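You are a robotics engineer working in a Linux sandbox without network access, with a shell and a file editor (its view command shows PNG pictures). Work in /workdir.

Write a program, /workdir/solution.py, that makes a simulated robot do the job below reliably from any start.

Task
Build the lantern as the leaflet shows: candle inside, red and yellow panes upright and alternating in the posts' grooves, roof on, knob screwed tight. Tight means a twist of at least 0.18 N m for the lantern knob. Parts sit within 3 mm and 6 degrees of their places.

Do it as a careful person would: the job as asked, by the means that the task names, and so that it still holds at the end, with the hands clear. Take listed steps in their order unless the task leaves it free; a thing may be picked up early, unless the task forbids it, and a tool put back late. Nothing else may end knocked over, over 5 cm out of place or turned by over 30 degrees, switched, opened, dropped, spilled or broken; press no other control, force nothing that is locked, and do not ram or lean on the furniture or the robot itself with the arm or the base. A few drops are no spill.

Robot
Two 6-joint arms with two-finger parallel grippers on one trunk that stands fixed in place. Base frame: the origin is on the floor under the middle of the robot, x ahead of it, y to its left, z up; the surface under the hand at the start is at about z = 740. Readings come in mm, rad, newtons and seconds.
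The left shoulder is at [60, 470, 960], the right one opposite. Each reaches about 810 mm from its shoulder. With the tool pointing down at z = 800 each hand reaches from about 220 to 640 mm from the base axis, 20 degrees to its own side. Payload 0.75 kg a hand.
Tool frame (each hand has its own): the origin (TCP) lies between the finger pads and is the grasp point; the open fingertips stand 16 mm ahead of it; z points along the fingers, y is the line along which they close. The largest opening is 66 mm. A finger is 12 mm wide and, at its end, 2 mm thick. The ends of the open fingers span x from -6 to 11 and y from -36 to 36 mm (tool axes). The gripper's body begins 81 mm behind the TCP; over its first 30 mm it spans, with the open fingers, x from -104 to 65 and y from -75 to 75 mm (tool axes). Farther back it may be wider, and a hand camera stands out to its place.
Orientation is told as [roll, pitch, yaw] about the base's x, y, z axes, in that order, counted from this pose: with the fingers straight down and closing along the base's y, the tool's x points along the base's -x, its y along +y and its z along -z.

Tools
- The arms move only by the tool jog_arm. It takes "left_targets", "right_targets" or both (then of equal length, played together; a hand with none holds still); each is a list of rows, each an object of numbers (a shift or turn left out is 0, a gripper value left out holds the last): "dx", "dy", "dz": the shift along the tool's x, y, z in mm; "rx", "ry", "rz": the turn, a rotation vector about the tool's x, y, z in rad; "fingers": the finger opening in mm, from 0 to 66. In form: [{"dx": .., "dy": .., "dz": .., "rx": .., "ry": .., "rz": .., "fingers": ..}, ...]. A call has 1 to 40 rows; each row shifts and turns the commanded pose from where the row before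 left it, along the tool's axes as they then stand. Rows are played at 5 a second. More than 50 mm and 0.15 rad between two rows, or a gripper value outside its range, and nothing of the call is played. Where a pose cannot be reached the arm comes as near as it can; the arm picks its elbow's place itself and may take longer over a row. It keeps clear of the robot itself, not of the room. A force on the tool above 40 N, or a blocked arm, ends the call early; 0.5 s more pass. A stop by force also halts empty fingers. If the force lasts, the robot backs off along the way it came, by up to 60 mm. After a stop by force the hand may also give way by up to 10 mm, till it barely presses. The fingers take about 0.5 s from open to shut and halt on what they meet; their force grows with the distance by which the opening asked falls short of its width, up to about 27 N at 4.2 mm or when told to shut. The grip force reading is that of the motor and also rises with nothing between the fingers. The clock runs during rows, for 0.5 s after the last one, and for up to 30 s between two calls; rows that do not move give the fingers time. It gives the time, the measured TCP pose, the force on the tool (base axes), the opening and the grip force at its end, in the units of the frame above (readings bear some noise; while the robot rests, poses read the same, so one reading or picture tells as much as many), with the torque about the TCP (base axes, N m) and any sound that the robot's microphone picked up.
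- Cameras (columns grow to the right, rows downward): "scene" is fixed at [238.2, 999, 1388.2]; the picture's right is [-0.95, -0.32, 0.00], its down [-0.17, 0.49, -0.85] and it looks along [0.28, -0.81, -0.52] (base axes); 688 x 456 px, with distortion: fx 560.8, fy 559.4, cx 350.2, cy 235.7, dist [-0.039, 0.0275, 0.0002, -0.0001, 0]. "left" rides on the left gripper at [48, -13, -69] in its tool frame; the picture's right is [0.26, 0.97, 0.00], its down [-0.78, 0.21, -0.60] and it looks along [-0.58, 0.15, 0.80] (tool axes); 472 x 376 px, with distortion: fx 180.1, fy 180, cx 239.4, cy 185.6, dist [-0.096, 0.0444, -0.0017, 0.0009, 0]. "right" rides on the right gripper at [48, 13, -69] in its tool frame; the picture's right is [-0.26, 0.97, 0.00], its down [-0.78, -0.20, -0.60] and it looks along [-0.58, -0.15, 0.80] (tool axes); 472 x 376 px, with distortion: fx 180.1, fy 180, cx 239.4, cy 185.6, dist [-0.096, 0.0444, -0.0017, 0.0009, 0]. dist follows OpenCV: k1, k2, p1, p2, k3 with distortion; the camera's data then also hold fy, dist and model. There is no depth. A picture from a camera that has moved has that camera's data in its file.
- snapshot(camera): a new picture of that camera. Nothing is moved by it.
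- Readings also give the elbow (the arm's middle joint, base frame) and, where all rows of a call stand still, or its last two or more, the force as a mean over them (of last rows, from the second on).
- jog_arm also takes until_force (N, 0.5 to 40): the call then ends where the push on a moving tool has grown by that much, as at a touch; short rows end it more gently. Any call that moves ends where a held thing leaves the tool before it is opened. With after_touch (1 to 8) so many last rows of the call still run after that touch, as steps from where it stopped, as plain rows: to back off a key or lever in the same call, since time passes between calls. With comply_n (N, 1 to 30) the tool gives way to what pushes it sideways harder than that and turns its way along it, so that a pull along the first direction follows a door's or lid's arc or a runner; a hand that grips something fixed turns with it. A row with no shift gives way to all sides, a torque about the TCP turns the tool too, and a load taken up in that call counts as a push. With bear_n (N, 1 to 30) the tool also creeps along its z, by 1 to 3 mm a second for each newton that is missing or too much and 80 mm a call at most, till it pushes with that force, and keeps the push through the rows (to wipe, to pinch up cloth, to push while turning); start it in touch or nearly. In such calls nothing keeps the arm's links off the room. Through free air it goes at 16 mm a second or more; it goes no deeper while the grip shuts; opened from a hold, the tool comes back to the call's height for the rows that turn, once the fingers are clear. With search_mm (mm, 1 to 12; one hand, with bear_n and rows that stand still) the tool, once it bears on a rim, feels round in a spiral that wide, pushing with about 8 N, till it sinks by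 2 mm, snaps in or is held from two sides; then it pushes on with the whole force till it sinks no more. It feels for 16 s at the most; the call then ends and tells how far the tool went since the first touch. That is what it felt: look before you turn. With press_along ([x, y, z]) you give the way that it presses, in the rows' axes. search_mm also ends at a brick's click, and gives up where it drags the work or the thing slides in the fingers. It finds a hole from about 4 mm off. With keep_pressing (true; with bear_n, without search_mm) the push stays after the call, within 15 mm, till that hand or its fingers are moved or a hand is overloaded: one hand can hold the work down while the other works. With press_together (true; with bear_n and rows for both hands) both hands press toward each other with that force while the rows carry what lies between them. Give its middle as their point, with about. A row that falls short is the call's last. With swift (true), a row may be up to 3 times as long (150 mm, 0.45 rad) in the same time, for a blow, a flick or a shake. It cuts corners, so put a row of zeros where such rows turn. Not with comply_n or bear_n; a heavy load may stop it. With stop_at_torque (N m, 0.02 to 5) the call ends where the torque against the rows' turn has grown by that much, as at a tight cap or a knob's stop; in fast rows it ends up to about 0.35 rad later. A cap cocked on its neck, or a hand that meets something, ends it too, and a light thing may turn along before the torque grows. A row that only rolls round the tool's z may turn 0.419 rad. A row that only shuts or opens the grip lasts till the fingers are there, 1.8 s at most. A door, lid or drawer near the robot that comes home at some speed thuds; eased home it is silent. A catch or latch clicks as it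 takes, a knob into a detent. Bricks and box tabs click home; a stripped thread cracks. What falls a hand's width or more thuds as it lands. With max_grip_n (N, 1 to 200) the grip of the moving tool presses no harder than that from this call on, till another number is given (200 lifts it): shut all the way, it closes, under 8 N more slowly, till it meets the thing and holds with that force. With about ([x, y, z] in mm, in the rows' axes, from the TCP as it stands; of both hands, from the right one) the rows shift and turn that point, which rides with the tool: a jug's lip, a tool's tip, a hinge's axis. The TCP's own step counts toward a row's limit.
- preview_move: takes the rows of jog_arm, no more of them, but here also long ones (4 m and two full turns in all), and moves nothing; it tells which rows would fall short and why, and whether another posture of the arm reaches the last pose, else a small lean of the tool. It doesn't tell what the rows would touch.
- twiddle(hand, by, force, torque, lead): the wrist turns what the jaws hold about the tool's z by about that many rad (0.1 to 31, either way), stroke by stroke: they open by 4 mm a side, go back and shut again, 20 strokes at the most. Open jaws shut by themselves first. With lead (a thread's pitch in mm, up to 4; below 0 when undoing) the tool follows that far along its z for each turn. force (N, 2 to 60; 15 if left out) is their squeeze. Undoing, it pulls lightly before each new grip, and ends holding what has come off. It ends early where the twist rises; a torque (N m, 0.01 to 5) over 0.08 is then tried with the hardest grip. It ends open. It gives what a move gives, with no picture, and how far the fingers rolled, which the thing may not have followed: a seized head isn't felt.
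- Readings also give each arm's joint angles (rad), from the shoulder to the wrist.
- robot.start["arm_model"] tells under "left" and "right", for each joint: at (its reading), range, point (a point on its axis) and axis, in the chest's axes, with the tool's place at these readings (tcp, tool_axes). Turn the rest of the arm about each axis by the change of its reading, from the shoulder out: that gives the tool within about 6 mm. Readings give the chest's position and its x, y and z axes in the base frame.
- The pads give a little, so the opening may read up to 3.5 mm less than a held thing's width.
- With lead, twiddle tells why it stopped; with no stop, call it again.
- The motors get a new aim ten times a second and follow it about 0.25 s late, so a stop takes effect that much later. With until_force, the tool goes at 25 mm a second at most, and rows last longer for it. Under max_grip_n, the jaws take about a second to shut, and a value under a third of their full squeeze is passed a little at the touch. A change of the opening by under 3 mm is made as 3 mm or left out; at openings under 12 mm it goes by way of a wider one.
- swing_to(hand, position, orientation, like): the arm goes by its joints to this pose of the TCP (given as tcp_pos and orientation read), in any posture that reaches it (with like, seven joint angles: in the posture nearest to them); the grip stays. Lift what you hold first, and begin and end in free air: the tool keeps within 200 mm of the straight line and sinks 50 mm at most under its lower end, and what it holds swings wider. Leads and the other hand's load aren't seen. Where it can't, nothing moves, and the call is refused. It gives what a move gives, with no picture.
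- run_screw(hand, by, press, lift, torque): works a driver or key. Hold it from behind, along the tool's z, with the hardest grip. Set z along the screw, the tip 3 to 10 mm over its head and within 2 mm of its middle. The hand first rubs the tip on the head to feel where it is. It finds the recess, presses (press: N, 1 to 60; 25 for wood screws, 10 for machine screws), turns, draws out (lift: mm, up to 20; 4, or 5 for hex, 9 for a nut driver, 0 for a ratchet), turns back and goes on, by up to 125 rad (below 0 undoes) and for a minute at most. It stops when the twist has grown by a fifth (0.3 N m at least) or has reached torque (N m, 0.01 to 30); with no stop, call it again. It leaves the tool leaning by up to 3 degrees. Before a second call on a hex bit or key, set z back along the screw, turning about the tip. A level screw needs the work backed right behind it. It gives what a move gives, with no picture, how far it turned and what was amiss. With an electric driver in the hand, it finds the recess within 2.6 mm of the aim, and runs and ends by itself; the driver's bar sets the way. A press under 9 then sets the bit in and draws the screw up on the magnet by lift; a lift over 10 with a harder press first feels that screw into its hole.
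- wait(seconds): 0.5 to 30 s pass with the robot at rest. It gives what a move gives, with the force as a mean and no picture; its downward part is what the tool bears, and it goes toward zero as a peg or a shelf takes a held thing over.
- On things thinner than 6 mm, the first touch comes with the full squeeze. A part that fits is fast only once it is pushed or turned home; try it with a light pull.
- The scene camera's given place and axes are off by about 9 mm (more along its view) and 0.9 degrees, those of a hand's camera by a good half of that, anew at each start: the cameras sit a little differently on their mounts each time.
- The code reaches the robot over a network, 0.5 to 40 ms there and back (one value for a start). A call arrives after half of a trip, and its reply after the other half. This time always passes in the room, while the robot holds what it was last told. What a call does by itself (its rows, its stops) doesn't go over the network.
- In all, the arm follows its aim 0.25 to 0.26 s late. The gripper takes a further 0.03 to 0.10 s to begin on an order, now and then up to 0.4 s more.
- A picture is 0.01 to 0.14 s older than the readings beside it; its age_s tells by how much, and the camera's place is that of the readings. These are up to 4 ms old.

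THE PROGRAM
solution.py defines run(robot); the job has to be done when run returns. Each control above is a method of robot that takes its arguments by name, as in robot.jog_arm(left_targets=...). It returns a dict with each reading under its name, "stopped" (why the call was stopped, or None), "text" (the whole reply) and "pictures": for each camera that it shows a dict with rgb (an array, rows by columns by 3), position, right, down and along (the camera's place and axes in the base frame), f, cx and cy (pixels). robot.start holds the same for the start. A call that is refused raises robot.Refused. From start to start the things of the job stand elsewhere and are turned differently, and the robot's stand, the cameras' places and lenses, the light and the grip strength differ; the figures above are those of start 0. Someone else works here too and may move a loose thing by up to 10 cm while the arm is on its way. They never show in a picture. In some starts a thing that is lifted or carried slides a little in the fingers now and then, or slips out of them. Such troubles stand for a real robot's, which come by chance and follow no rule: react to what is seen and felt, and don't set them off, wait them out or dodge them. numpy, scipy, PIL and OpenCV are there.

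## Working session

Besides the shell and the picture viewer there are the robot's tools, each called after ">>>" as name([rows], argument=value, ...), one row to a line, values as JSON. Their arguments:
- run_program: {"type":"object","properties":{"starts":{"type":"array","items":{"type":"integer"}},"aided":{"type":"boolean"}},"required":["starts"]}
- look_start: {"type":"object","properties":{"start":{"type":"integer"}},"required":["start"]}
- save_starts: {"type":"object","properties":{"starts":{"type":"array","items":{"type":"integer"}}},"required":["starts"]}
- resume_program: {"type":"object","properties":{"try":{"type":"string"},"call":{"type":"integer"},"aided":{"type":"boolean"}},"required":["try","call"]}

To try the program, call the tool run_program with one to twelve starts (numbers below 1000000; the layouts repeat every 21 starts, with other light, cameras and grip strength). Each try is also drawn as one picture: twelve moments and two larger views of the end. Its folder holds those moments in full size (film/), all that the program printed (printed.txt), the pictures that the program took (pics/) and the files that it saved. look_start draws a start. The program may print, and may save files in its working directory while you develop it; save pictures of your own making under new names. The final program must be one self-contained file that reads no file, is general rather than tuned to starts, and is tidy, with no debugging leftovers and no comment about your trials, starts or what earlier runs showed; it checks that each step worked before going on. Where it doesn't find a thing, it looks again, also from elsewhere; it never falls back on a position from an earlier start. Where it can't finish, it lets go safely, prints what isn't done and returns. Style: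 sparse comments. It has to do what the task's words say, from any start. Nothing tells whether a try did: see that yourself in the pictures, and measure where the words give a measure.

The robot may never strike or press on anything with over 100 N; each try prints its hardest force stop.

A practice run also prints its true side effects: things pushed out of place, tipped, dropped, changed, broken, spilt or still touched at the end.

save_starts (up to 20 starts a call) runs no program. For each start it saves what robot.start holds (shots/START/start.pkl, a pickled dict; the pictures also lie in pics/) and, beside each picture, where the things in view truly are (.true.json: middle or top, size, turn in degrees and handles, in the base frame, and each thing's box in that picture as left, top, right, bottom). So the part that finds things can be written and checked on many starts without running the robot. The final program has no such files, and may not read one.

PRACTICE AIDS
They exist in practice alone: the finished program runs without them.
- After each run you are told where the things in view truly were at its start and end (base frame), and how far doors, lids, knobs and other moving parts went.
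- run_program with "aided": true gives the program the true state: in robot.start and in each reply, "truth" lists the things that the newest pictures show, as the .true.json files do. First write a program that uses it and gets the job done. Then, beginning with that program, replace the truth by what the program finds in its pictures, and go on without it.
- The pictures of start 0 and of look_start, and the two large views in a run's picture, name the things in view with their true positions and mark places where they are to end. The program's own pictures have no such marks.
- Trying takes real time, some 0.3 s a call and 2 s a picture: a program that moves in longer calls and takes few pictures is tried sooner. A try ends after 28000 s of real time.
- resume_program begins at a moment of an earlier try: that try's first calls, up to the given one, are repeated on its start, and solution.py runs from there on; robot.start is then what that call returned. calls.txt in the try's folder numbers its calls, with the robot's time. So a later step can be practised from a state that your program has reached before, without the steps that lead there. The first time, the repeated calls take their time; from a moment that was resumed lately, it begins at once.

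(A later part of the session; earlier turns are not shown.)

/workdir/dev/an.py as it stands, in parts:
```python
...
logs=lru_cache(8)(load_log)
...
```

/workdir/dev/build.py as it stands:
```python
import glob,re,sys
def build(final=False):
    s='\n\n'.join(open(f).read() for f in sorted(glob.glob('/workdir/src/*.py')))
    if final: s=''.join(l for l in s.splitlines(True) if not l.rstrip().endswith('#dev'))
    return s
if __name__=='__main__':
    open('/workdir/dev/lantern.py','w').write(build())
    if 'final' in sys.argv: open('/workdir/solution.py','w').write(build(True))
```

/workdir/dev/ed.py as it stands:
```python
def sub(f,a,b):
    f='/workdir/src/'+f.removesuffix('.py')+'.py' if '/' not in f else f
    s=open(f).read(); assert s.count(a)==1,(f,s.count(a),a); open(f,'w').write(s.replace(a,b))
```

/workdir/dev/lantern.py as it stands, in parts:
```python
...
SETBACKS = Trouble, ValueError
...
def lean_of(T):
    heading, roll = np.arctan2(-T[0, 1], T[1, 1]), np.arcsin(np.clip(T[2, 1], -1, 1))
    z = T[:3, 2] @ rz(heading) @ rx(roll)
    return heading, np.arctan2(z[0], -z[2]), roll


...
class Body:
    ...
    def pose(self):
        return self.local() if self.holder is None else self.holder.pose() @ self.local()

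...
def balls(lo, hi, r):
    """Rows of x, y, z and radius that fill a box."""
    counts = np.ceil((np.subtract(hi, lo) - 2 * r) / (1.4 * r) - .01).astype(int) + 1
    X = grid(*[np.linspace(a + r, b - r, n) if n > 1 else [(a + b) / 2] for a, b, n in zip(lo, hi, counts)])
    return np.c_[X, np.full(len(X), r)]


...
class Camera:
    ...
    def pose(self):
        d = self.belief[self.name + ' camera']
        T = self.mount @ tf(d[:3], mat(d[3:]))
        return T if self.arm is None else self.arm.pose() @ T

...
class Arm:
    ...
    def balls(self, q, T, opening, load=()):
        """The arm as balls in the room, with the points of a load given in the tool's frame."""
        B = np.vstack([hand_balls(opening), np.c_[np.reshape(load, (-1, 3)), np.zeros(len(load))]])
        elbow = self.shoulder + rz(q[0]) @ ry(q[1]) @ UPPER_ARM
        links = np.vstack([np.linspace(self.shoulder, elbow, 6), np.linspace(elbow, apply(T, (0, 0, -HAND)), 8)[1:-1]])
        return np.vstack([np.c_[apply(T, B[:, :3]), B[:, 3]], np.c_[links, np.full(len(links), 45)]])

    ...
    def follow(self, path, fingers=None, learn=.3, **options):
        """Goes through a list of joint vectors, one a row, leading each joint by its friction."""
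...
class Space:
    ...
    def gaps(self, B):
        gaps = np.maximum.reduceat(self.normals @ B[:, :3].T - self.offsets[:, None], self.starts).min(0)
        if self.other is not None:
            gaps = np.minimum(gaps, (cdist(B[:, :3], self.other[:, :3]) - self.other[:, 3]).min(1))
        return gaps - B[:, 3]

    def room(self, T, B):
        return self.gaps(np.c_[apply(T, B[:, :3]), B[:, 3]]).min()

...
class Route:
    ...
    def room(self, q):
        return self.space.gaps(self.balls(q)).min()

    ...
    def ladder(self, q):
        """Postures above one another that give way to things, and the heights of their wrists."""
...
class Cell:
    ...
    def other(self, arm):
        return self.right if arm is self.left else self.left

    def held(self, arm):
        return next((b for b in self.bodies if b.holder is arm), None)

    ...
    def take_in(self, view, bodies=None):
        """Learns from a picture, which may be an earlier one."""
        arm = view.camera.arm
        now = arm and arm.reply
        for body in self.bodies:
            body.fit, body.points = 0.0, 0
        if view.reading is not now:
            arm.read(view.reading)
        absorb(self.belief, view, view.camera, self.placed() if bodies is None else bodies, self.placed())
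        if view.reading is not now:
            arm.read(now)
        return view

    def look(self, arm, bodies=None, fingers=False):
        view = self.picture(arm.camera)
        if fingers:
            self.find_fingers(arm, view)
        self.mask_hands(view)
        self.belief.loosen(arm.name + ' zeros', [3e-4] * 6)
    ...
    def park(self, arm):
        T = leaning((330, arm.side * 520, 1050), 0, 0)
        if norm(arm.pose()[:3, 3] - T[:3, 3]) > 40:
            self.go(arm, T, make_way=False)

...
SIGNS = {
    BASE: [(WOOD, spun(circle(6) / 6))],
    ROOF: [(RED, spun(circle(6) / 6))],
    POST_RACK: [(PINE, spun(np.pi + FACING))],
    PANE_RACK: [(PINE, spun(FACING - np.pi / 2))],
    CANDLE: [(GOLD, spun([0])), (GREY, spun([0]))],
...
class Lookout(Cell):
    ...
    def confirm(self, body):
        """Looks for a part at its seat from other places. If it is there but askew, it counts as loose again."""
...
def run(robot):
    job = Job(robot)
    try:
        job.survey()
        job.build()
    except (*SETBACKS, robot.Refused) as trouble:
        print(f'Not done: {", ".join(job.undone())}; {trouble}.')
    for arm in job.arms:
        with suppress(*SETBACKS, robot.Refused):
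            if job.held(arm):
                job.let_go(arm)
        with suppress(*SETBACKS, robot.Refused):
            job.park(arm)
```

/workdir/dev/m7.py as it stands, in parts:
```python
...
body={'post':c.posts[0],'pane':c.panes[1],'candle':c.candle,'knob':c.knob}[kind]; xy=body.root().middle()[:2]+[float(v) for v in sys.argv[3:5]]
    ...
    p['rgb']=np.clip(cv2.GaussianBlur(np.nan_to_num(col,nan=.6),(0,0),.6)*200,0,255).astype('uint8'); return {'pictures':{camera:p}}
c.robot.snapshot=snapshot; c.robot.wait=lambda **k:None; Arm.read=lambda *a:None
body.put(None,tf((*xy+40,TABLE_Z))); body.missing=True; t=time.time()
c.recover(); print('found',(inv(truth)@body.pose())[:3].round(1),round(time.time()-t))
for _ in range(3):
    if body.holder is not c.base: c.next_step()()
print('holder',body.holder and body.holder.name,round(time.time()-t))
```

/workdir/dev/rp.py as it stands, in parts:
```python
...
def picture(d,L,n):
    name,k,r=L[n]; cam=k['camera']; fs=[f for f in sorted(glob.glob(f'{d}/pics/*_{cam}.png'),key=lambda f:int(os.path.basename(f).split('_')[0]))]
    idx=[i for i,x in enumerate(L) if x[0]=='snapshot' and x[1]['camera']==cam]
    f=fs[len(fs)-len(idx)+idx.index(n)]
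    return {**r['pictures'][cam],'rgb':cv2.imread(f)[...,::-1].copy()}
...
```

```bash
cd /workdir/dev && python3 - <<'E'
from ed import sub
sub('/workdir/dev/m7.py',"c.robot.wait=lambda **k:None; Arm.read=lambda *a:None","""c.robot.wait=lambda **k:None
def read(a,r):
    if r: a.reply=r; a.q=r.get('q',a.q)
def fol(a,*x,**k): follow(a,*x,**k); a.reply=dict(a.reply,q=a.q)
Arm.read=read; Arm.follow=fol""")
E
(timeout 560 python3 m7.py 13 post 20 150 > ../tmp/a.txt 2>&1 & timeout 560 python3 m7.py 13 pane -20 -210 > ../tmp/b.txt 2>&1; wait); grep -v "sight\|  over\|tried\|home" ../tmp/a.txt | tail -22 | cut -c1-150; grep -v "sight\|  over\|tried\|home" ../tmp/b.txt | tail -22 | cut -c1-150
```

```text
Traceback (most recent call last):
  File "/workdir/dev/m7.py", line 28, in <module>
    if body.holder is not c.base: c.next_step()()
                                  ~~~~~~~~~~~~~^^
  File "/workdir/dev/lantern.py", line 2261, in mount_post
    return self.find_front(self.fetch(plan))
                           ~~~~~~~~~~^^^^^^
  File "/workdir/dev/lantern.py", line 1904, in fetch
    self.take(body, grasp)
    ~~~~~~~~~^^^^^^^^^^^^^
  File "/workdir/dev/mock.py", line 14, in take
    def take(c,b,p,*a,**k): p.arm.want=p.hold.width; return tk(c,b,p,*a,**k)
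                                                            ~~^^^^^^^^^^^^^^
  File "/workdir/dev/lantern.py", line 1856, in take
    self.go(arm, back(50), hold.opening)
    ~~~~~~~^^^^^^^^^^^^^^^^^^^^^^^^^^^^^
  File "/workdir/dev/lantern.py", line 1224, in go
    self.go(arm, T, opening, level, False)
    ~~~~~~~^^^^^^^^^^^^^^^^^^^^^^^^^^^^^^^
  File "/workdir/dev/lantern.py", line 1221, in go
    raise Trouble(f'the {arm.name} arm finds no free way')
lantern.Trouble: the right arm finds no free way
    carve pane 1 0.58 [ 418. -456.  769.]
    carve pane 1 0.74 [ 416. -457.  742.]
    pinned pane 1 [1.]
    print [0.08 0.08] 1.0
    print [-0.11 -0.11] 0.91
    print [0.09 0.09] 0.83
found [[ 1.   0.   0.   0. ]
 [-0.   1.  -0.   0.5]
 [-0.   0.   1.   0.2]] 5
site [402.  56.] cost -2.9 now 3.1 []
fetch pane 1 5.2 r90>l0 [344.  78. 769.]
    lean 0.0:1.00/29 2.1:0.97/19 0.0:0.00/0 0.0:1.00/48 0.0:0.00/0 0.1:1.00/100
   seated pane 1 [ 0.1 -0.   0.4] 0.99/92
    lean 0.1:1.00/33 0.1:1.00/57 0.0:0.00/0 0.1:0.97/68 0.4:0.91/13 0.2:1.00/104
holder base 20
```

```bash
cd /workdir/dev && grep "fetch\|found\|pinned" ../tmp/a.txt; cat > /tmp/x.py <<'E'
import sys; sys.argv=['m7.py','13','post','20','150']
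try: exec(open('m7.py').read())
except Exception as e:
    tb_=e.__traceback__
    while tb_.tb_next: tb_=tb_.tb_next
    L=tb_.tb_frame.f_locals; r=L['route']; print(r.room(L['goal']),r.room(L['arm'].q),L['goal'],L['T'][:3,3],np.degrees(lean_of(L['T'])),[len(r.ladder(q)[0]) for q in (L['arm'].q,L['goal'])],c.left.pose()[:3,3],np.degrees(lean_of(c.left.pose())),body.pose())
    B=r.balls(L['goal']); g=r.space.gaps(B); print(B[g.argmin()])
E
PYTHONPATH=. python3 /tmp/x.py | tail -6
```

```text
    pinned post 0 [0.5  0.6  0.51 0.49 0.48 0.46 0.72 0.94 0.63 1.   1.   0.93]
found [[ 1.   0.   0.  -0.2]
fetch post 0 5.6 l90>r15 [449.   1. 769.]
    return self.find_front(self.fetch(plan))
  File "/workdir/dev/lantern.py", line 1904, in fetchTraceback (most recent call last):
  File "/tmp/x.py", line 2, in <module>
    try: exec(open('m7.py').read())
         ~~~~^^^^^^^^^^^^^^^^^^^^^^
  File "<string>", line 3, in <module>
  File "/workdir/dev/dbg.py", line 2, in <module>
    import lantern as LN
  File "/workdir/dev/lantern.py", line 8, in <module>
    import cv2
ModuleNotFoundError: No module named 'cv2'

During handling of the above exception, another exception occurred:

Traceback (most recent call last):
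  File "/tmp/x.py", line 6, in <module>
    L=tb_.tb_frame.f_locals; r=L['route']; print(r.room(L['goal']),r.room(L['arm'].q),L['goal'],L['T'][:3,3],np.degrees(lean_of(L['T'])),[len(r.ladder(q)[0]) for q in (L['arm'].q,L['goal'])],c.left.pose()[:3,3],np.degrees(lean_of(c.left.pose())),body.pose())
                               ~^^^^^^^^^
KeyError: 'route'
```

```bash
cd /workdir/dev && cp /tmp/x.py x.py && python3 x.py | tail -6
```

```text
fetch post 0 5.6 l90>r15 [449.   1. 769.]
20.0 15.582005047789266 [ 0.53  0.45  1.07  0.88  1.39 -0.1 ] [ 436.63  -74.27 1097.02] [42.55 21.47 48.48] [5, 8] [ 400.      0.07 1039.99] [-52.32  41.35   4.25] [[  0.45   0.79   0.42 382.01]
 [ -0.49   0.61  -0.62  28.57]
 [ -0.75   0.07   0.66 997.25]
 [  0.     0.     0.     1.  ]]
[  60. -470.  960.   45.]
```

```bash
cd /workdir/dev && python3 - <<'E'
from ed import sub
sub('i_job','''        for body in self.bodies:
            if body.missing and not (body.holder and self.confirm(body)):
                self.arranged, body.tumbled = False, True
                (self.find if body.shape in SIGNS else self.find_fallen)(body)
''','''        for body in self.bodies:
            if body.missing:
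                if not (body.holder and self.confirm(body)):
                    self.arranged, body.tumbled = False, True
                    (self.find if body.shape in SIGNS else self.find_fallen)(body)
                self.stand_back()

    def stand_back(self):
        """Parks the empty hands; one may have to wait for the other."""
        for arm in (self.left, self.right, self.left):
            with suppress(*SETBACKS, self.robot.Refused):
                if self.held(arm) is None:
                    self.park(arm)
''')
sub('i_job','''        with suppress(*SETBACKS, robot.Refused):
            job.park(arm)
''','''    job.stand_back()
''')
E
cd .. && python3 dev/build.py && cd dev && (timeout 560 python3 m7.py 13 post 20 150 > ../tmp/a.txt 2>&1 & timeout 560 python3 m7.py 18 candle -20 -60 > ../tmp/b.txt 2>&1; wait); grep -v "sight\|  over\|tried\|home" ../tmp/a.txt | tail -12 | cut -c1-150; grep -v "sight\|  over\|tried\|home" ../tmp/b.txt | tail -12 | cut -c1-150
```

```text
found [[ 1.   0.   0.  -0.2]
 [-0.   1.  -0.  -0.1]
 [-0.   0.   1.   0. ]] 7
site [402.  56.] cost -2.9 now 3.1 []
fetch post 0 5.6 l90>r15 [449.   1. 769.]
    gold [ 0.    0.    0.   -0.33 -0.35 -0.12]
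    gold [ 0.   -0.32 -0.22 -0.33 -0.62 -0.25]
    gold [-0.03 -0.32 -0.22 -0.33 -0.93 -0.51]
    gold [-0.03 -0.32 -0.54 -0.57 -1.2  -0.67]
fetch post 0 0.5 r15 [449.   1. 769.]
   seated post 0 [0.1 0.2 0.2] 1.00/74
holder base 20
    spot candle 0.86@[ 602. -154.] 0.86@[ 601. -153.] 0.86@[ 600. -153.]
    spot candle 0.92@[ 601. -153.] 0.92@[ 601. -154.] 0.92@[ 601. -153.]
found [[ 1.   0.  -0.   0. ]
 [-0.   1.  -0.  -0. ]
 [-0.   0.   1.   0.1]] 2
site [411. 180.] cost -5.7 now 0.3 []
fetch candle 6.3 r115>l-54 [411. 180. 769.]
   seated candle [-0.2  0.1 -0.1] 1.00/163
holder base 34
```

>>> run_program(starts=[1,3,13,15,18,19], aided=true)

```text
start 1: the program ran to its end; ended at 1272 s after 623 calls; force stops 0; side effects: none; picture: runs/030_start1/film.png
truly, at the start (base frame, mm): lantern base middle [545.0, 167.0, 840.0], turned -120.0 degrees; battery candle middle [320.0, 146.0, 775.0], turned -98.0 degrees; lantern post middle [338.0, 455.0, 811.0], turned 179.0 degrees; lantern post middle [337.0, 400.0, 811.0], turned 179.0 degrees; lantern post middle [336.0, 345.0, 811.0], turned 179.0 degrees; lantern post middle [388.0, 454.0, 811.0], turned 179.0 degrees; lantern post middle [387.0, 399.0, 811.0], turned 179.0 degrees; lantern post middle [386.0, 344.0, 811.0], turned 179.0 degrees; yellow lantern pane middle [380.0, -83.0, 802.0], turned -64.0 degrees; red lantern pane middle [421.0, -166.0, 802.0], turned -64.0 degrees; yellow lantern pane middle [462.0, -250.0, 802.0], turned -64.0 degrees; red lantern pane middle [437.0, -55.0, 802.0], turned -64.0 degrees; yellow lantern pane middle [478.0, -138.0, 802.0], turned -64.0 degrees; red lantern pane middle [519.0, -222.0, 802.0], turned -64.0 degrees; lantern roof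 middle [591.0, 455.0, 768.0], turned 92.0 degrees; lantern knob middle [684.0, -180.0, 754.0], turned 49.0 degrees
truly, at the end (base frame, mm): lantern base middle [451.0, 196.0, 840.0], turned -160.0 degrees; lantern post middle [463.0, 267.0, 817.0], turned 80.0 degrees; lantern post middle [519.0, 220.0, 817.0], turned 22.0 degrees; lantern post middle [396.0, 242.0, 817.0], turned 142.0 degrees; yellow lantern pane middle [430.0, 255.0, 824.0], turned -159.0 degrees; red lantern pane middle [490.0, 244.0, 824.0], turned -40.0 degrees; lantern roof middle [450.0, 195.0, 900.0], turned 80.0 degrees; lantern knob middle [451.0, 196.0, 948.0], turned -145.0 degrees; post holder middle [361.0, 399.0, 752.0], turned -91.0 degrees
  TROUBLE 341 the pane 5 is not where it was @mount_pane/fit/insert
  TROUBLE 371 the pane 5 is not where it was @mount_pane/fit/insert
END n=623 t=1272.4 cpu=184

start 3: the program ran to its end; ended at 1192 s after 606 calls; force stops 0; side effects: none; picture: runs/030_start3/film.png
truly, at the start (base frame, mm): lantern base middle [589.0, 158.0, 840.0], turned -22.0 degrees; battery candle middle [677.0, -71.0, 775.0], turned -94.0 degrees; lantern post middle [384.0, 459.0, 811.0], turned 178.0 degrees; lantern post middle [382.0, 404.0, 811.0], turned 178.0 degrees; lantern post middle [379.0, 349.0, 811.0], turned 178.0 degrees; lantern post middle [434.0, 457.0, 811.0], turned 178.0 degrees; lantern post middle [432.0, 402.0, 811.0], turned 178.0 degrees; lantern post middle [429.0, 347.0, 811.0], turned 178.0 degrees; yellow lantern pane middle [379.0, -18.0, 802.0], turned -89.0 degrees; red lantern pane middle [379.0, -111.0, 802.0], turned -89.0 degrees; yellow lantern pane middle [380.0, -204.0, 802.0],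 turned -89.0 degrees; red lantern pane middle [443.0, -17.0, 802.0], turned -89.0 degrees; yellow lantern pane middle [443.0, -110.0, 802.0], turned -89.0 degrees; red lantern pane middle [444.0, -203.0, 802.0], turned -89.0 degrees; lantern roof middle [603.0, 462.0, 768.0], turned 84.0 degrees; lantern knob middle [527.0, -315.0, 754.0], turned 34.0 degrees
truly, at the end (base frame, mm): lantern base middle [439.0, 190.0, 840.0], turned 13.0 degrees; lantern post middle [369.0, 175.0, 817.0], turned -167.0 degrees; lantern post middle [418.0, 122.0, 817.0], turned -107.0 degrees; lantern post middle [391.0, 243.0, 817.0], turned 132.0 degrees; lantern post middle [488.0, 137.0, 817.0], turned -47.0 degrees; yellow lantern pane middle [453.0, 130.0, 824.0], turned 13.0 degrees; red lantern pane middle [394.0, 148.0, 824.0], turned -47.0 degrees; lantern roof middle [440.0, 190.0, 900.0], turned 12.0 degrees; lantern knob middle [439.0, 190.0, 948.0], turned -146.0 degrees; post holder middle [406.0, 403.0, 752.0], turned -92.0 degrees
END n=606 t=1191.7 cpu=152

start 13: the program ran to its end; ended at 447 s after 161 calls; force stops 0; side effects: none; picture: runs/030_start13/film.png
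truly, at the start (base frame, mm): lantern base middle [524.0, 31.0, 840.0], turned 178.0 degrees; battery candle middle [648.0, -121.0, 775.0], turned 68.0 degrees; lantern post middle [352.0, 303.0, 811.0], turned -165.0 degrees; lantern post middle [367.0, 250.0, 811.0], turned -165.0 degrees; lantern post middle [381.0, 197.0, 811.0], turned -165.0 degrees; lantern post middle [400.0, 317.0, 811.0], turned -165.0 degrees; lantern post middle [415.0, 263.0, 811.0], turned -165.0 degrees; lantern post middle [429.0, 210.0, 811.0], turned -165.0 degrees; yellow lantern pane middle [366.0, -179.0, 802.0], turned -64.0 degrees; red lantern pane middle [407.0, -263.0, 802.0], turned -64.0 degrees; yellow lantern pane middle [447.0, -347.0, 802.0], turned -64.0 degrees; red lantern pane middle [424.0, -152.0, 802.0], turned -64.0 degrees; yellow lantern pane middle [464.0, -236.0, 802.0], turned -64.0 degrees; red lantern pane middle [505.0, -319.0, 802.0], turned -64.0 degrees; lantern roof middle [606.0, 289.0, 768.0], turned 180.0 degrees; lantern knob middle [625.0, -295.0, 754.0], turned -94.0 degrees
truly, at the end (base frame, mm): lantern base middle [400.0, 63.0, 840.0], turned 131.0 degrees; battery candle middle [400.0, 63.0, 805.0], turned 89.0 degrees; lantern post middle [352.0, 303.0, 811.0], turned -166.0 degrees; lantern post middle [366.0, 250.0, 811.0], turned -164.0 degrees; lantern post middle [381.0, 197.0, 811.0], turned -165.0 degrees; lantern post middle [400.0, 317.0, 811.0], turned -165.0 degrees; lantern post middle [415.0, 264.0, 811.0], turned -164.0 degrees; lantern post middle [404.0, 247.0, 774.0], turned -141.0 degrees; yellow lantern pane middle [366.0, -179.0, 802.0], turned -64.0 degrees; red lantern pane middle [407.0, -263.0, 802.0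], turned -64.0 degrees; yellow lantern pane middle [447.0, -347.0, 802.0], turned -64.0 degrees; red lantern pane middle [424.0, -152.0, 802.0], turned -64.0 degrees; yellow lantern pane middle [464.0, -236.0, 802.0], turned -64.0 degrees; red lantern pane middle [505.0, -319.0, 802.0], turned -64.0 degrees; lantern roof middle [606.0, 289.0, 768.0], turned 180.0 degrees; lantern knob middle [625.0, -295.0, 754.0], turned -94.0 degrees
  TROUBLE 159 the post 5 lies out of reach @mount_post/fit/bring_within_reach/drag
  TROUBLE 161 the post 5 lies out of reach @mount_post/fit/bring_within_reach/drag
Not done: posts, panes, roof, knob, tightening; the post 5 lies out of reach.
END n=161 t=None cpu=87

start 15: the program ran to its end; ended at 1691 s after 723 calls; force stops 0; side effects: none; picture: runs/030_start15/film.png
truly, at the start (base frame, mm): lantern base middle [526.0, 251.0, 840.0], turned 168.0 degrees; battery candle middle [633.0, 12.0, 775.0], turned 110.0 degrees; lantern post middle [373.0, 536.0, 811.0], turned 173.0 degrees; lantern post middle [366.0, 482.0, 811.0], turned 173.0 degrees; lantern post middle [358.0, 427.0, 811.0], turned 173.0 degrees; lantern post middle [422.0, 530.0, 811.0], turned 173.0 degrees; lantern post middle [415.0, 475.0, 811.0], turned 173.0 degrees; lantern post middle [408.0, 421.0, 811.0], turned 173.0 degrees; yellow lantern pane middle [416.0, 25.0, 802.0], turned -71.0 degrees; red lantern pane middle [447.0, -62.0, 802.0], turned -71.0 degrees; yellow lantern pane middle [478.0, -150.0, 802.0], turned -71.0 degrees; red lantern pane middle [477.0, 46.0, 802.0], turned -71.0 degrees; yellow lantern pane middle [507.0, -41.0, 802.0], turned -71.0 degrees; red lantern pane middle [538.0, -129.0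, 802.0], turned -71.0 degrees; lantern roof middle [579.0, 497.0, 768.0], turned 85.0 degrees; lantern knob middle [384.0, -241.0, 754.0], turned -83.0 degrees
truly, at the end (base frame, mm): lantern base middle [459.0, 264.0, 840.0], turned 150.0 degrees; battery candle middle [458.0, 264.0, 805.0], turned 51.0 degrees; lantern post middle [521.0, 228.0, 817.0], turned -31.0 degrees; lantern post middle [459.0, 336.0, 817.0], turned 89.0 degrees; lantern post middle [459.0, 192.0, 817.0], turned -91.0 degrees; lantern post middle [521.0, 300.0, 817.0], turned 30.0 degrees; lantern post middle [396.0, 299.0, 817.0], turned 149.0 degrees; lantern post middle [397.0, 228.0, 817.0], turned -149.0 degrees; yellow lantern pane middle [355.0, 180.0, 741.0], turned -132.0 degrees; red lantern pane middle [447.0, -62.0, 802.0], turned -71.0 degrees; yellow lantern pane middle [478.0, -150.0, 802.0], turned -71.0 degrees; red lantern pane middle [477.0, 46.0, 802.0], turned -71.0 degrees; yellow lantern pane middle [507.0, -41.0, 802.0], turned -71.0 degrees; red lantern pane middle [538.0, -129.0, 802.0], turned -71.0 degrees; lantern roof middle [579.0, 497.0, 768.0], turned 85.0 degrees; lantern knob middle [384.0, -241.0, 754.0], turned -83.0 degrees
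  TROUBLE 671 the pane 0 cannot be found @recover/recover/find_fallen
  TROUBLE 721 the pane 0 cannot be found @recover/recover/find_fallen
Not done: panes, roof, knob, tightening; the pane 0 cannot be found.
END n=723 t=1691.0 cpu=363

start 18: the program ran to its end; ended at 907 s after 259 calls; force stops 0; side effects: none; picture: runs/030_start18/film.png
truly, at the start (base frame, mm): lantern base middle [411.0, 180.0, 840.0], turned 177.0 degrees; battery candle middle [640.0, -64.0, 775.0], turned 122.0 degrees; lantern post middle [301.0, 512.0, 811.0], turned 177.0 degrees; lantern post middle [298.0, 457.0, 811.0], turned 177.0 degrees; lantern post middle [296.0, 402.0, 811.0], turned 177.0 degrees; lantern post middle [351.0, 509.0, 811.0], turned 177.0 degrees; lantern post middle [348.0, 454.0, 811.0], turned 177.0 degrees; lantern post middle [345.0, 399.0, 811.0], turned 177.0 degrees; yellow lantern pane middle [427.0, -28.0, 802.0], turned -92.0 degrees; red lantern pane middle [424.0, -121.0, 802.0], turned -92.0 degrees; yellow lantern pane middle [421.0, -214.0, 802.0], turned -92.0 degrees; red lantern pane middle [491.0, -30.0, 802.0], turned -92.0 degrees; yellow lantern pane middle [488.0, -123.0, 802.0], turned -92.0 degrees; red lantern pane middle [484.0, -216.0, 802.0], turned -92.0 degrees; lantern roof middle [588.0, 435.0, 768.0], turned 100.0 degrees; lantern knob middle [647.0, 264.0, 754.0], turned -25.0 degrees
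truly, at the end (base frame, mm): lantern base middle [411.0, 180.0, 840.0], turned 177.0 degrees; battery candle middle [572.0, -96.0, 756.0], turned 120.0 degrees; lantern post middle [301.0, 512.0, 811.0], turned 177.0 degrees; lantern post middle [298.0, 457.0, 811.0], turned 177.0 degrees; lantern post middle [296.0, 402.0, 811.0], turned 177.0 degrees; lantern post middle [351.0, 509.0, 811.0], turned 177.0 degrees; lantern post middle [348.0, 454.0, 811.0], turned 177.0 degrees; lantern post middle [345.0, 399.0, 811.0], turned 177.0 degrees; yellow lantern pane middle [427.0, -28.0, 802.0], turned -92.0 degrees; red lantern pane middle [424.0, -121.0, 802.0], turned -92.0 degrees; yellow lantern pane middle [421.0, -214.0, 802.0], turned -92.0 degrees; red lantern pane middle [491.0, -30.0, 802.0], turned -92.0 degrees; yellow lantern pane middle [488.0, -123.0, 802.0], turned -92.0 degrees; red lantern pane middle [484.0, -216.0, 802.0], turned -92.0 degrees; lantern roof middle [588.0, 435.0, 768.0], turned 100.0 degrees; lantern knob middle [647.0, 264.0, 754.0], turned -25.0 degrees
  TROUBLE 257 the candle lies out of reach @arrange/shift/bring_within_reach/drag
  TROUBLE 259 the candle lies out of reach @arrange/shift/bring_within_reach/drag
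Not done: candle, posts, panes, roof, knob, tightening; the candle lies out of reach.
END n=259 t=None cpu=406

start 19: the program ran to its end; ended at 1382 s after 582 calls; force stops 0; side effects: none; picture: runs/030_start19/film.png
truly, at the start (base frame, mm): lantern base middle [465.0, 169.0, 840.0], turned 93.0 degrees; battery candle middle [532.0, -49.0, 775.0], turned -12.0 degrees; lantern post middle [413.0, 450.0, 811.0], turned 159.0 degrees; lantern post middle [393.0, 399.0, 811.0], turned 159.0 degrees; lantern post middle [373.0, 348.0, 811.0], turned 159.0 degrees; lantern post middle [460.0, 432.0, 811.0], turned 159.0 degrees; lantern post middle [440.0, 381.0, 811.0], turned 159.0 degrees; lantern post middle [420.0, 330.0, 811.0], turned 159.0 degrees; yellow lantern pane middle [390.0, -13.0, 802.0], turned -86.0 degrees; red lantern pane middle [396.0, -106.0, 802.0], turned -86.0 degrees; yellow lantern pane middle [402.0, -199.0, 802.0], turned -86.0 degrees; red lantern pane middle [454.0, -9.0, 802.0], turned -86.0 degrees; yellow lantern pane middle [460.0, -102.0, 802.0], turned -86.0 degrees; red lantern pane middle [466.0, -195.0, 802.0], turned -86.0 degrees; lantern roof middle [633.0, 482.0, 768.0], turned -87.0 degrees; lantern knob middle [591.0, -252.0, 754.0], turned 122.0 degrees
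truly, at the end (base frame, mm): lantern base middle [465.0, 169.0, 840.0], turned 93.0 degrees; battery candle middle [466.0, 169.0, 805.0], turned -48.0 degrees; lantern post middle [461.0, 241.0, 817.0], turned 93.0 degrees; lantern post middle [401.0, 201.0, 817.0], turned 154.0 degrees; lantern post middle [469.0, 97.0, 817.0], turned -86.0 degrees; lantern post middle [525.0, 208.0, 817.0], turned 33.0 degrees; lantern post middle [405.0, 129.0, 817.0], turned -145.0 degrees; lantern post middle [529.0, 137.0, 817.0], turned -26.0 degrees; yellow lantern pane middle [398.0, -12.0, 802.0], turned -86.0 degrees; red lantern pane middle [396.0, -106.0, 802.0], turned -86.0 degrees; yellow lantern pane middle [402.0, -199.0, 802.0], turned -86.0 degrees; red lantern pane middle [454.0, -9.0, 802.0], turned -86.0 degrees; yellow lantern pane middle [460.0, -102.0, 802.0], turned -86.0 degrees; red lantern pane middle [466.0, -195.0, 802.0], turned -86.0 degrees; lantern roof middle [633.0, 482.0, 768.0], turned -87.0 degrees; lantern knob middle [591.0, -252.0, 754.0], turned 122.0 degrees
  TROUBLE 580 the pane 0 lies out of reach @mount_pane/fit/bring_within_reach/drag
  TROUBLE 582 the pane 0 lies out of reach @mount_pane/fit/bring_within_reach/drag
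Not done: panes, roof, knob, tightening; the pane 0 lies out of reach.
END n=582 t=None cpu=273
```

```bash
cd /workdir; for s in 1 3; do echo == $s; grep "SABOTAGE\|  lean\|in_grooves\|seated pane\|confirm\|TROUBLE\|over (" runs/030_start$s/out.txt | sed -n '/SABOTAGE/,$p' | grep -v inhand | sed 's/ 0.0:0.00\/0//g; s/ t=.*tip=/ /; s/ rot=.*//' | tr -s ' ' | awk '/SABOTAGE/{printf "\n"} /over/{n++; printf "o"; next} {printf "%s |", $0}' | cut -c1-520; done
```

```text
== 1

 SABOTAGE error (0, 2.5, 0) |o lean 0.2:0.00/0 1.5:0.97/126 0.9:0.87/24 2.9:0.93/18 0.4:0.00/0 0.9:0.95/127 | in_grooves True | seated pane 0 [-0.2 -0.1 0.6] 0.97/45 | lean 0.2:0.00/0 3.3:0.88/188 0.7:0.95/58 0.3:0.63/46 0.1:0.96/23 2.6:1.00/72 |
 SABOTAGE error (4, 0, 0) |oooo lean 1.1:1.00/101 0.3:0.50/8 4.0:0.98/30 1.0:0.96/52 1.1:0.91/44 0.5:0.00/0 | in_grooves True | seated pane 3 [-0.4 2.4 0.5] 0.58/62 | lean 0.8:1.00/131 3.3:0.46/32 0.8:0.72/59 0.4:1.00/47 1.1:0.96/51 0.6:0.84/16 |
 SABOTAGE error (0, -4, 0) |oo lean 0.3:0.00/0 0.3:0.93/22 0.2:1.00/44 0.9:1.00/32 0.1:0.80/11 0.6:0.98/44 | in_grooves True | seated pane 2 [0.1 0.5 0.4] 0.98/98 | lean 0.2:0.84/38 7.3:1.00/10 0.2:0.82/50 0.2:0.00/0 0.3:0.68/38 1.9:0.96/48 |
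 SABOTAGE error (0, 0, 7) |ooo lean 0.3:0.00/0 0.3:0.39/49 0.4:0.98/75 0.3:0.98/49 4.1:0.93/19 1.0:0.98/83 | in_grooves True | seated pane 5 [0. 0. 0.1] 0.82/40 | lean 0.3:0.45/48 8.2:0.74/73 0.4:0.97/102 0.5:0.95/46 6.7:0.46/46 0.9:1.00/50 | TROUBLE 341 the pane 5 is not where it was @mount_pane/fit/insert | lean 4.0:0.91/22 4.8:0.58/36 0.2:0.96/67 0.1:0.95/38 6.5:0.69/13 1.2:1.00/29 | confirm pane 5 0.93/55 [-0.2 3.2 6.4] | lean 4.5:0.96/64 8.9:0.93/56 0.4:0.96/61 0.9:0.90/42 6.9:0.93/76 1.4:0.83/41 | confirm pan
 SABOTAGE error (-6, 0, 0) |oo lean 0.5:0.93/52 0.2:0.00/0 0.3:1.00/38 0.4:1.00/49 0.8:0.89/9 0.3:0.00/0 | in_grooves True | seated pane 1 [0.2 0.9 0.1] 0.95/94 | lean 0.5:0.85/77 0.1:0.79/36 0.3:0.73/56 0.3:1.00/63 0.9:0.77/25 0.3:0.00/0 |
 SABOTAGE error (0, 5, 0) |oooo lean 0.7:0.97/49 0.5:0.70/8 0.4:0.00/0 0.8:0.96/38 0.5:0.90/51 0.3:0.00/0 | in_grooves True | seated pane 4 [-0.1 -0.6 0.2] 1.00/85 | lean 0.6:0.97/91 0.5:0.72/20 0.4:0.00/0 0.3:0.70/60 0.3:0.86/60 0.5:0.81/34 |
== 3

 SABOTAGE error (0, 4, 0) |oo lean 0.3:0.93/29 0.6:0.00/0 0.7:0.00/0 0.2:1.00/47 0.9:0.00/0 0.5:1.00/27 | in_grooves True | seated pane 0 [-0.1 -0.5 0.5] 1.00/72 | lean 0.4:0.96/46 0.6:0.00/0 0.7:0.00/0 0.1:1.00/112 0.5:0.81/19 0.7:1.00/34 |
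 SABOTAGE error (3, 3, 0) |ooo lean 1.1:1.00/11 1.1:0.91/18 0.7:0.99/41 4.0:1.00/57 0.6:0.83/18 0.3:0.96/75 | in_grooves True | seated pane 3 [ 0.5 0.8 -0.1] 1.00/63 | lean 0.4:0.00/0 0.3:1.00/8 0.7:1.00/28 0.1:0.00/0 0.2:0.92/44 0.2:0.93/78 |
 SABOTAGE error (0, 2, 5) |oo lean 0.4:0.00/0 0.4:0.83/71 0.3:0.90/33 0.1:0.00/0 0.2:0.00/0 12.4:0.67/9 | in_grooves True | seated pane 1 [0. 0.2 0. ] 0.86/73 | lean 0.4:0.00/0 3.2:0.56/98 0.4:0.88/48 0.1:0.00/0 0.2:1.00/56 1.7:0.63/43 |
 SABOTAGE error (-3, -3, 0) |oo lean 0.3:0.88/51 0.3:0.00/0 0.2:0.00/0 0.1:0.99/75 0.4:0.98/61 0.3:0.94/14 | in_grooves True | seated pane 4 [0. 0. 0.] 0.44/43 | lean 0.3:0.54/65 0.3:0.00/0 0.0:1.00/9 0.4:0.99/115 0.2:0.97/59 0.6:0.89/63 |
 SABOTAGE error (8, 0, 0) |oooo lean 1.2:0.85/30 0.3:0.00/0 0.2:0.86/89 0.7:0.96/34 0.2:0.00/0 0.4:0.92/82 | in_grooves True | seated pane 2 [0. 0.2 0. ] 0.81/30 | lean 0.3:0.91/82 0.4:1.00/37 0.6:0.95/126 0.9:0.88/34 0.2:0.00/0 0.7:0.97/42 |
 SABOTAGE error (0, -6, 0) |ooo lean 0.5:0.94/61 0.9:0.78/19 0.3:0.88/27 0.8:0.70/65 0.6:1.00/9 0.3:0.96/52 | in_grooves True | seated pane 5 [ 0. -0. 0.] 0.85/27 | lean 0.9:0.88/44 2.5:0.82/86 2.9:0.93/44 0.2:0.96/64 0.3:0.60/30 0.5:1.00/27 |
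```

```bash
cd /workdir && for s in 13 15 18 19; do echo == $s; sed -n '/SABOTAGE/,$p' runs/030_start$s/out.txt | grep "SABO\|TROUBLE\|carve\|pinned\|spot\|confirm\|gold\|print\|drag " | sed 's/is not where it was/lost/' | tr -s ' ' | cut -c1-100 | head -$([ $s = 15 ] && echo 26 || echo 13); done
```

```text
== 13
 SABOTAGE drop 82 6
 TROUBLE 82 the post 5 lost @mount_post/fit/insert/push_home/inspect/inspect/go/moved
 carve post 5 0.44 [300. 119. 801.]
 carve post 5 0.23 [308. 168. 896.]
 pinned post 5 [0.38 0.4 0.47 0.41 0.35 0.45 0.42 0.36 0.38 0.36 0.4 0.34]
 carve post 5 0.54 [301. -74. 799.]
 carve post 5 0.15 [301. -31. 883.]
 carve post 5 0.07 [766. 2. 830.]
 carve post 5 0.52 [437. 501. 871.]
 carve post 5 0.23 [332. 453. 860.]
 pinned post 5 [0.1 0.24 0.28 0.34 0.29 0.18 0.33 0.2 0.33 0.27 0.34 0.29]
 carve post 5 0.6 [409. 246. 765.]
 carve post 5 0.62 [409. 246. 767.]
== 15
 SABOTAGE drop 135 14
 TROUBLE 136 the post 2 lost @mount_post/fit/insert/push_home/inspect/inspect/go/moved
 carve post 2 0.5 [722. 280. 837.]
 carve post 2 0.6 [753. 300. 814.]
 pinned post 2 [0.35 0.36 0.39 0.35 0.33 0.27 0.23 0.25 0.31 0.29 0.35 0.31]
 carve post 2 0.43 [727. 225. 827.]
 carve post 2 0.5 [755. 230. 806.]
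 pinned post 2 [0.2 0.24 0.21 0.15 0.14 0.15 0.2 0.24 0.26 0.29 0.26 0.21]
 carve post 2 0.53 [740. 194. 801.]
 carve post 2 0.54 [743. 192. 801.]
 pinned post 2 [0.28 0.27 0.3 0.29 0.28 0.23 0.3 0.19 0.27 0.3 0.29 0.3 ]
 carve post 2 0.47 [377. 402. 827.]
 carve post 2 0.57 [377. 402. 827.]
 pinned post 2 [0.78 0.54 0.57 0.6 0.62 0.66 0.48 0.52 0.5 0.51 0.43 0.4 ]
 gold [ 0.18 -0.2 0. 0. 0. 0. ]
 gold [ 0.14 -0.2 -0.3 -0.21 0. 0. ]
 gold [ 0.13 -0.2 -0.3 -0.21 -0.21 -0.2 ]
 gold [ 0.13 -0.47 -0.47 -0.21 -0.21 -0.2 ]
 SABOTAGE drop 318 16
 TROUBLE 318 the pane 0 lost @mount_pane/fit/insert/push_home/inspect/inspect/go/moved
 carve pane 0 0.27 [373. 197. 819.]
 carve pane 0 0.09 [372. 195. 813.]
 carve pane 0 0.15 [428. 145. 858.]
 carve pane 0 -0.07 [742. 287. 792.]
 carve pane 0 -0.07 [741. 299. 800.]
 carve pane 0 0.02 [600. 489. 750.]
== 18
 SABOTAGE drop 48 10
 TROUBLE 48 the candle lost @mount_candle/mount/fit/insert/push_home/go/moved
 spot candle 
 spot candle 0.63@[600. -78.] 0.63@[599. -80.] 0.63@[600. -81.]
 spot candle 0.38@[601. -81.] 0.37@[601. -79.] 0.31@[589. -88.]
 spot candle 0.47@[601. -80.] 0.47@[603. -80.] 0.47@[602. -80.]
 spot candle 0.40@[601. -80.] 0.39@[601. -81.] 0.38@[601. -81.]
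 spot candle 0.65@[499. 7.] 0.57@[495. -33.] 0.43@[603. -76.]
 spot candle 
 spot candle 0.42@[602. -78.] 0.42@[602. -79.] 0.42@[601. -78.]
 spot candle 0.40@[600. -80.] 0.39@[601. -82.] 0.36@[600. -79.]
 spot candle 0.43@[603. -78.] 0.42@[601. -78.] 0.37@[603. -78.]
 spot candle 0.39@[600. -77.] 0.39@[602. -75.] 0.33@[604. -78.]
== 19
 SABOTAGE drop 218 2
 TROUBLE 218 the pane 0 lost @mount_pane/fit/insert/push_home/inspect/inspect/go/moved
 carve pane 0 0.06 [724. 84. 820.]
 carve pane 0 0.1 [721. 79. 814.]
 carve pane 0 0.03 [659. 478. 755.]
 carve pane 0 0.02 [615. 506. 747.]
 carve pane 0 0.24 [368. 633. 840.]
 carve pane 0 -0.44 [294. 688. 879.]
 carve pane 0 0.0 [441. 206. 747.]
 carve pane 0 0.2 [395. -29. 808.]
 carve pane 0 0.27 [437. -18. 799.]
 pinned pane 0 [0.34]
 carve pane 0 0.22 [749. 63. 783.]
```

```bash
cd /workdir; sed -n '/TROUBLE 341/,/TROUBLE 371/p' runs/030_start1/out.txt | grep -v "lean\|watch\|sight\|STEP" | tr -s ' ' | cut -c1-100; cat dev/rp.py | head -20; cat dev/mont.py; for s in 13 15 18 19; do ls runs/030_start$s/ck | grep ^r | tr -d 'r.pkl' | sort -n | tr '\n' ' '; echo; done; cd dev; python3 - <<'E'
from an import *
ims=[]
for s,n,name in ((13,82,'post'),(15,318,'pane'),(18,48,'candle'),(19,218,'pane')):
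    d,L=logs(f'030_start{s}'); N=[k for k in range(n,n+14) if L[k][0]=='snapshot'][:4]; print(s,N,[L[k][1]['camera'] for k in N])
    ims.append(np.hstack([cv2.resize(picture(d,L,k)['rgb'][...,::-1],(330,263),interpolation=cv2.INTER_AREA) for k in N]))
cv2.imwrite('../tmp/m.png',np.vstack(ims))
E
```

```text
 TROUBLE 341 the pane 5 is not where it was @mount_pane/fit/insert
 confirm pane 5 0.93/55 [-0.2 3.2 6.4]
 confirm pane 5 1.00/61 [-0.3 1.8 9. ]
 confirm pane 5 1.00/68 [1.5 1.7 6.7]
fetch pane 5 0.4 l0 [488. 242. 769.]
 shut n=357 t=747 err=[1. 0.2 0.8] w=1.8
 insp inhand=[-3.2 -0. 2.6 0.2 1.1 -0. ] fit=0.91/73
 over (0, 0) t=763 tip=[ 0.3 -0.5 114.6] rot=[-0.1 0.3 0.2] Fz=1.8
 tried t=765 tip=[ 0.2 -0.4 105.8] rot=[ 0. -0. -0.1] Fz=0.5
 tried t=766 tip=[-0.4 -1. 98.9] rot=[-0.1 0.2 -0.1] Fz=3.1
 in_grooves True
 home t=770 tip=[-0.1 -0. 4. ] rot=[-0.1 -0.1 0.1] Fz=3.1
 seated pane 5 [-0. -0.3 0.3] 0.87/79
 TROUBLE 371 the pane 5 is not where it was @mount_pane/fit/insert
"""replay a logged run with its own lantern.py and dump (cell, view) before each sight -> tmp/rp/RUN/N.pkl"""
import os; os.environ['OMP_NUM_THREADS']=os.environ['OPENBLAS_NUM_THREADS']='1'
import sys,pickle,glob,io,contextlib,numpy as np,cv2
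def load_log(run):
    d=f'/workdir/runs/{run}'; L=pickle.load(open(d+'/log.pkl','rb'))
    return d,L
def picture(d,L,n):
    name,k,r=L[n]; cam=k['camera']; fs=[f for f in sorted(glob.glob(f'{d}/pics/*_{cam}.png'),key=lambda f:int(os.path.basename(f).split('_')[0]))]
    idx=[i for i,x in enumerate(L) if x[0]=='snapshot' and x[1]['camera']==cam]
    f=fs[len(fs)-len(idx)+idx.index(n)]
    return {**r['pictures'][cam],'rgb':cv2.imread(f)[...,::-1].copy()}
class Replay:
    class Refused(Exception): pass
    def __init__(s,run): s.d,s.L=load_log(run); s.start=s.L[0][2]; s.n=0
    def __getattr__(s,n):
        def f(**k):
            s.n+=1
            if s.n>=len(s.L) or s.L[s.n][0]!=n: raise SystemExit(f'diverged at {s.n}')
            r=s.L[s.n][2]
            return {**r,'pictures':{k['camera']:picture(s.d,s.L,s.n)}} if n=='snapshot' else r
import sys,cv2,numpy as np
def mont(ims,out,cols=3,s=1.0,labels=None):
    L=[cv2.resize(a,None,fx=s,fy=s,interpolation=cv2.INTER_CUBIC) if s!=1 else a.copy() for a in ims]
    H=max(a.shape[0] for a in L); W=max(a.shape[1] for a in L)
    rows=(len(L)+cols-1)//cols; M=np.zeros((rows*H,cols*W,3),np.uint8)
    for i,a in enumerate(L):
        if labels: cv2.putText(a,str(labels[i]),(3,14),0,.5,(0,255,0),1)
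        M[i//cols*H:i//cols*H+a.shape[0],i%cols*W:i%cols*W+a.shape[1]]=a
    cv2.imwrite(out,M)
if __name__=='__main__':
    cols=int(sys.argv[1]); s=float(sys.argv[2]); fs=sys.argv[3:]
    mont([cv2.imread(f) for f in fs],'/workdir/tmp/m.png',cols,s,[f.split('/')[-1] for f in fs])
82 147 149 151 153 155 157 159 
136 318 380 434 489 538 562 622 671 
48 88 105 140 186 217 231 233 235 237 239 241 243 245 247 249 251 253 255 257 
218 289 358 414 482 539 578 580 
13 [85, 87, 89, 90] ['left', 'left', 'left', 'scene']
15 [321, 323, 325, 326] ['left', 'left', 'left', 'scene']
18 [51, 55, 57, 59] ['left', 'left', 'right', 'left']
19 [221, 223, 225, 226] ['left', 'left', 'left', 'scene']
```

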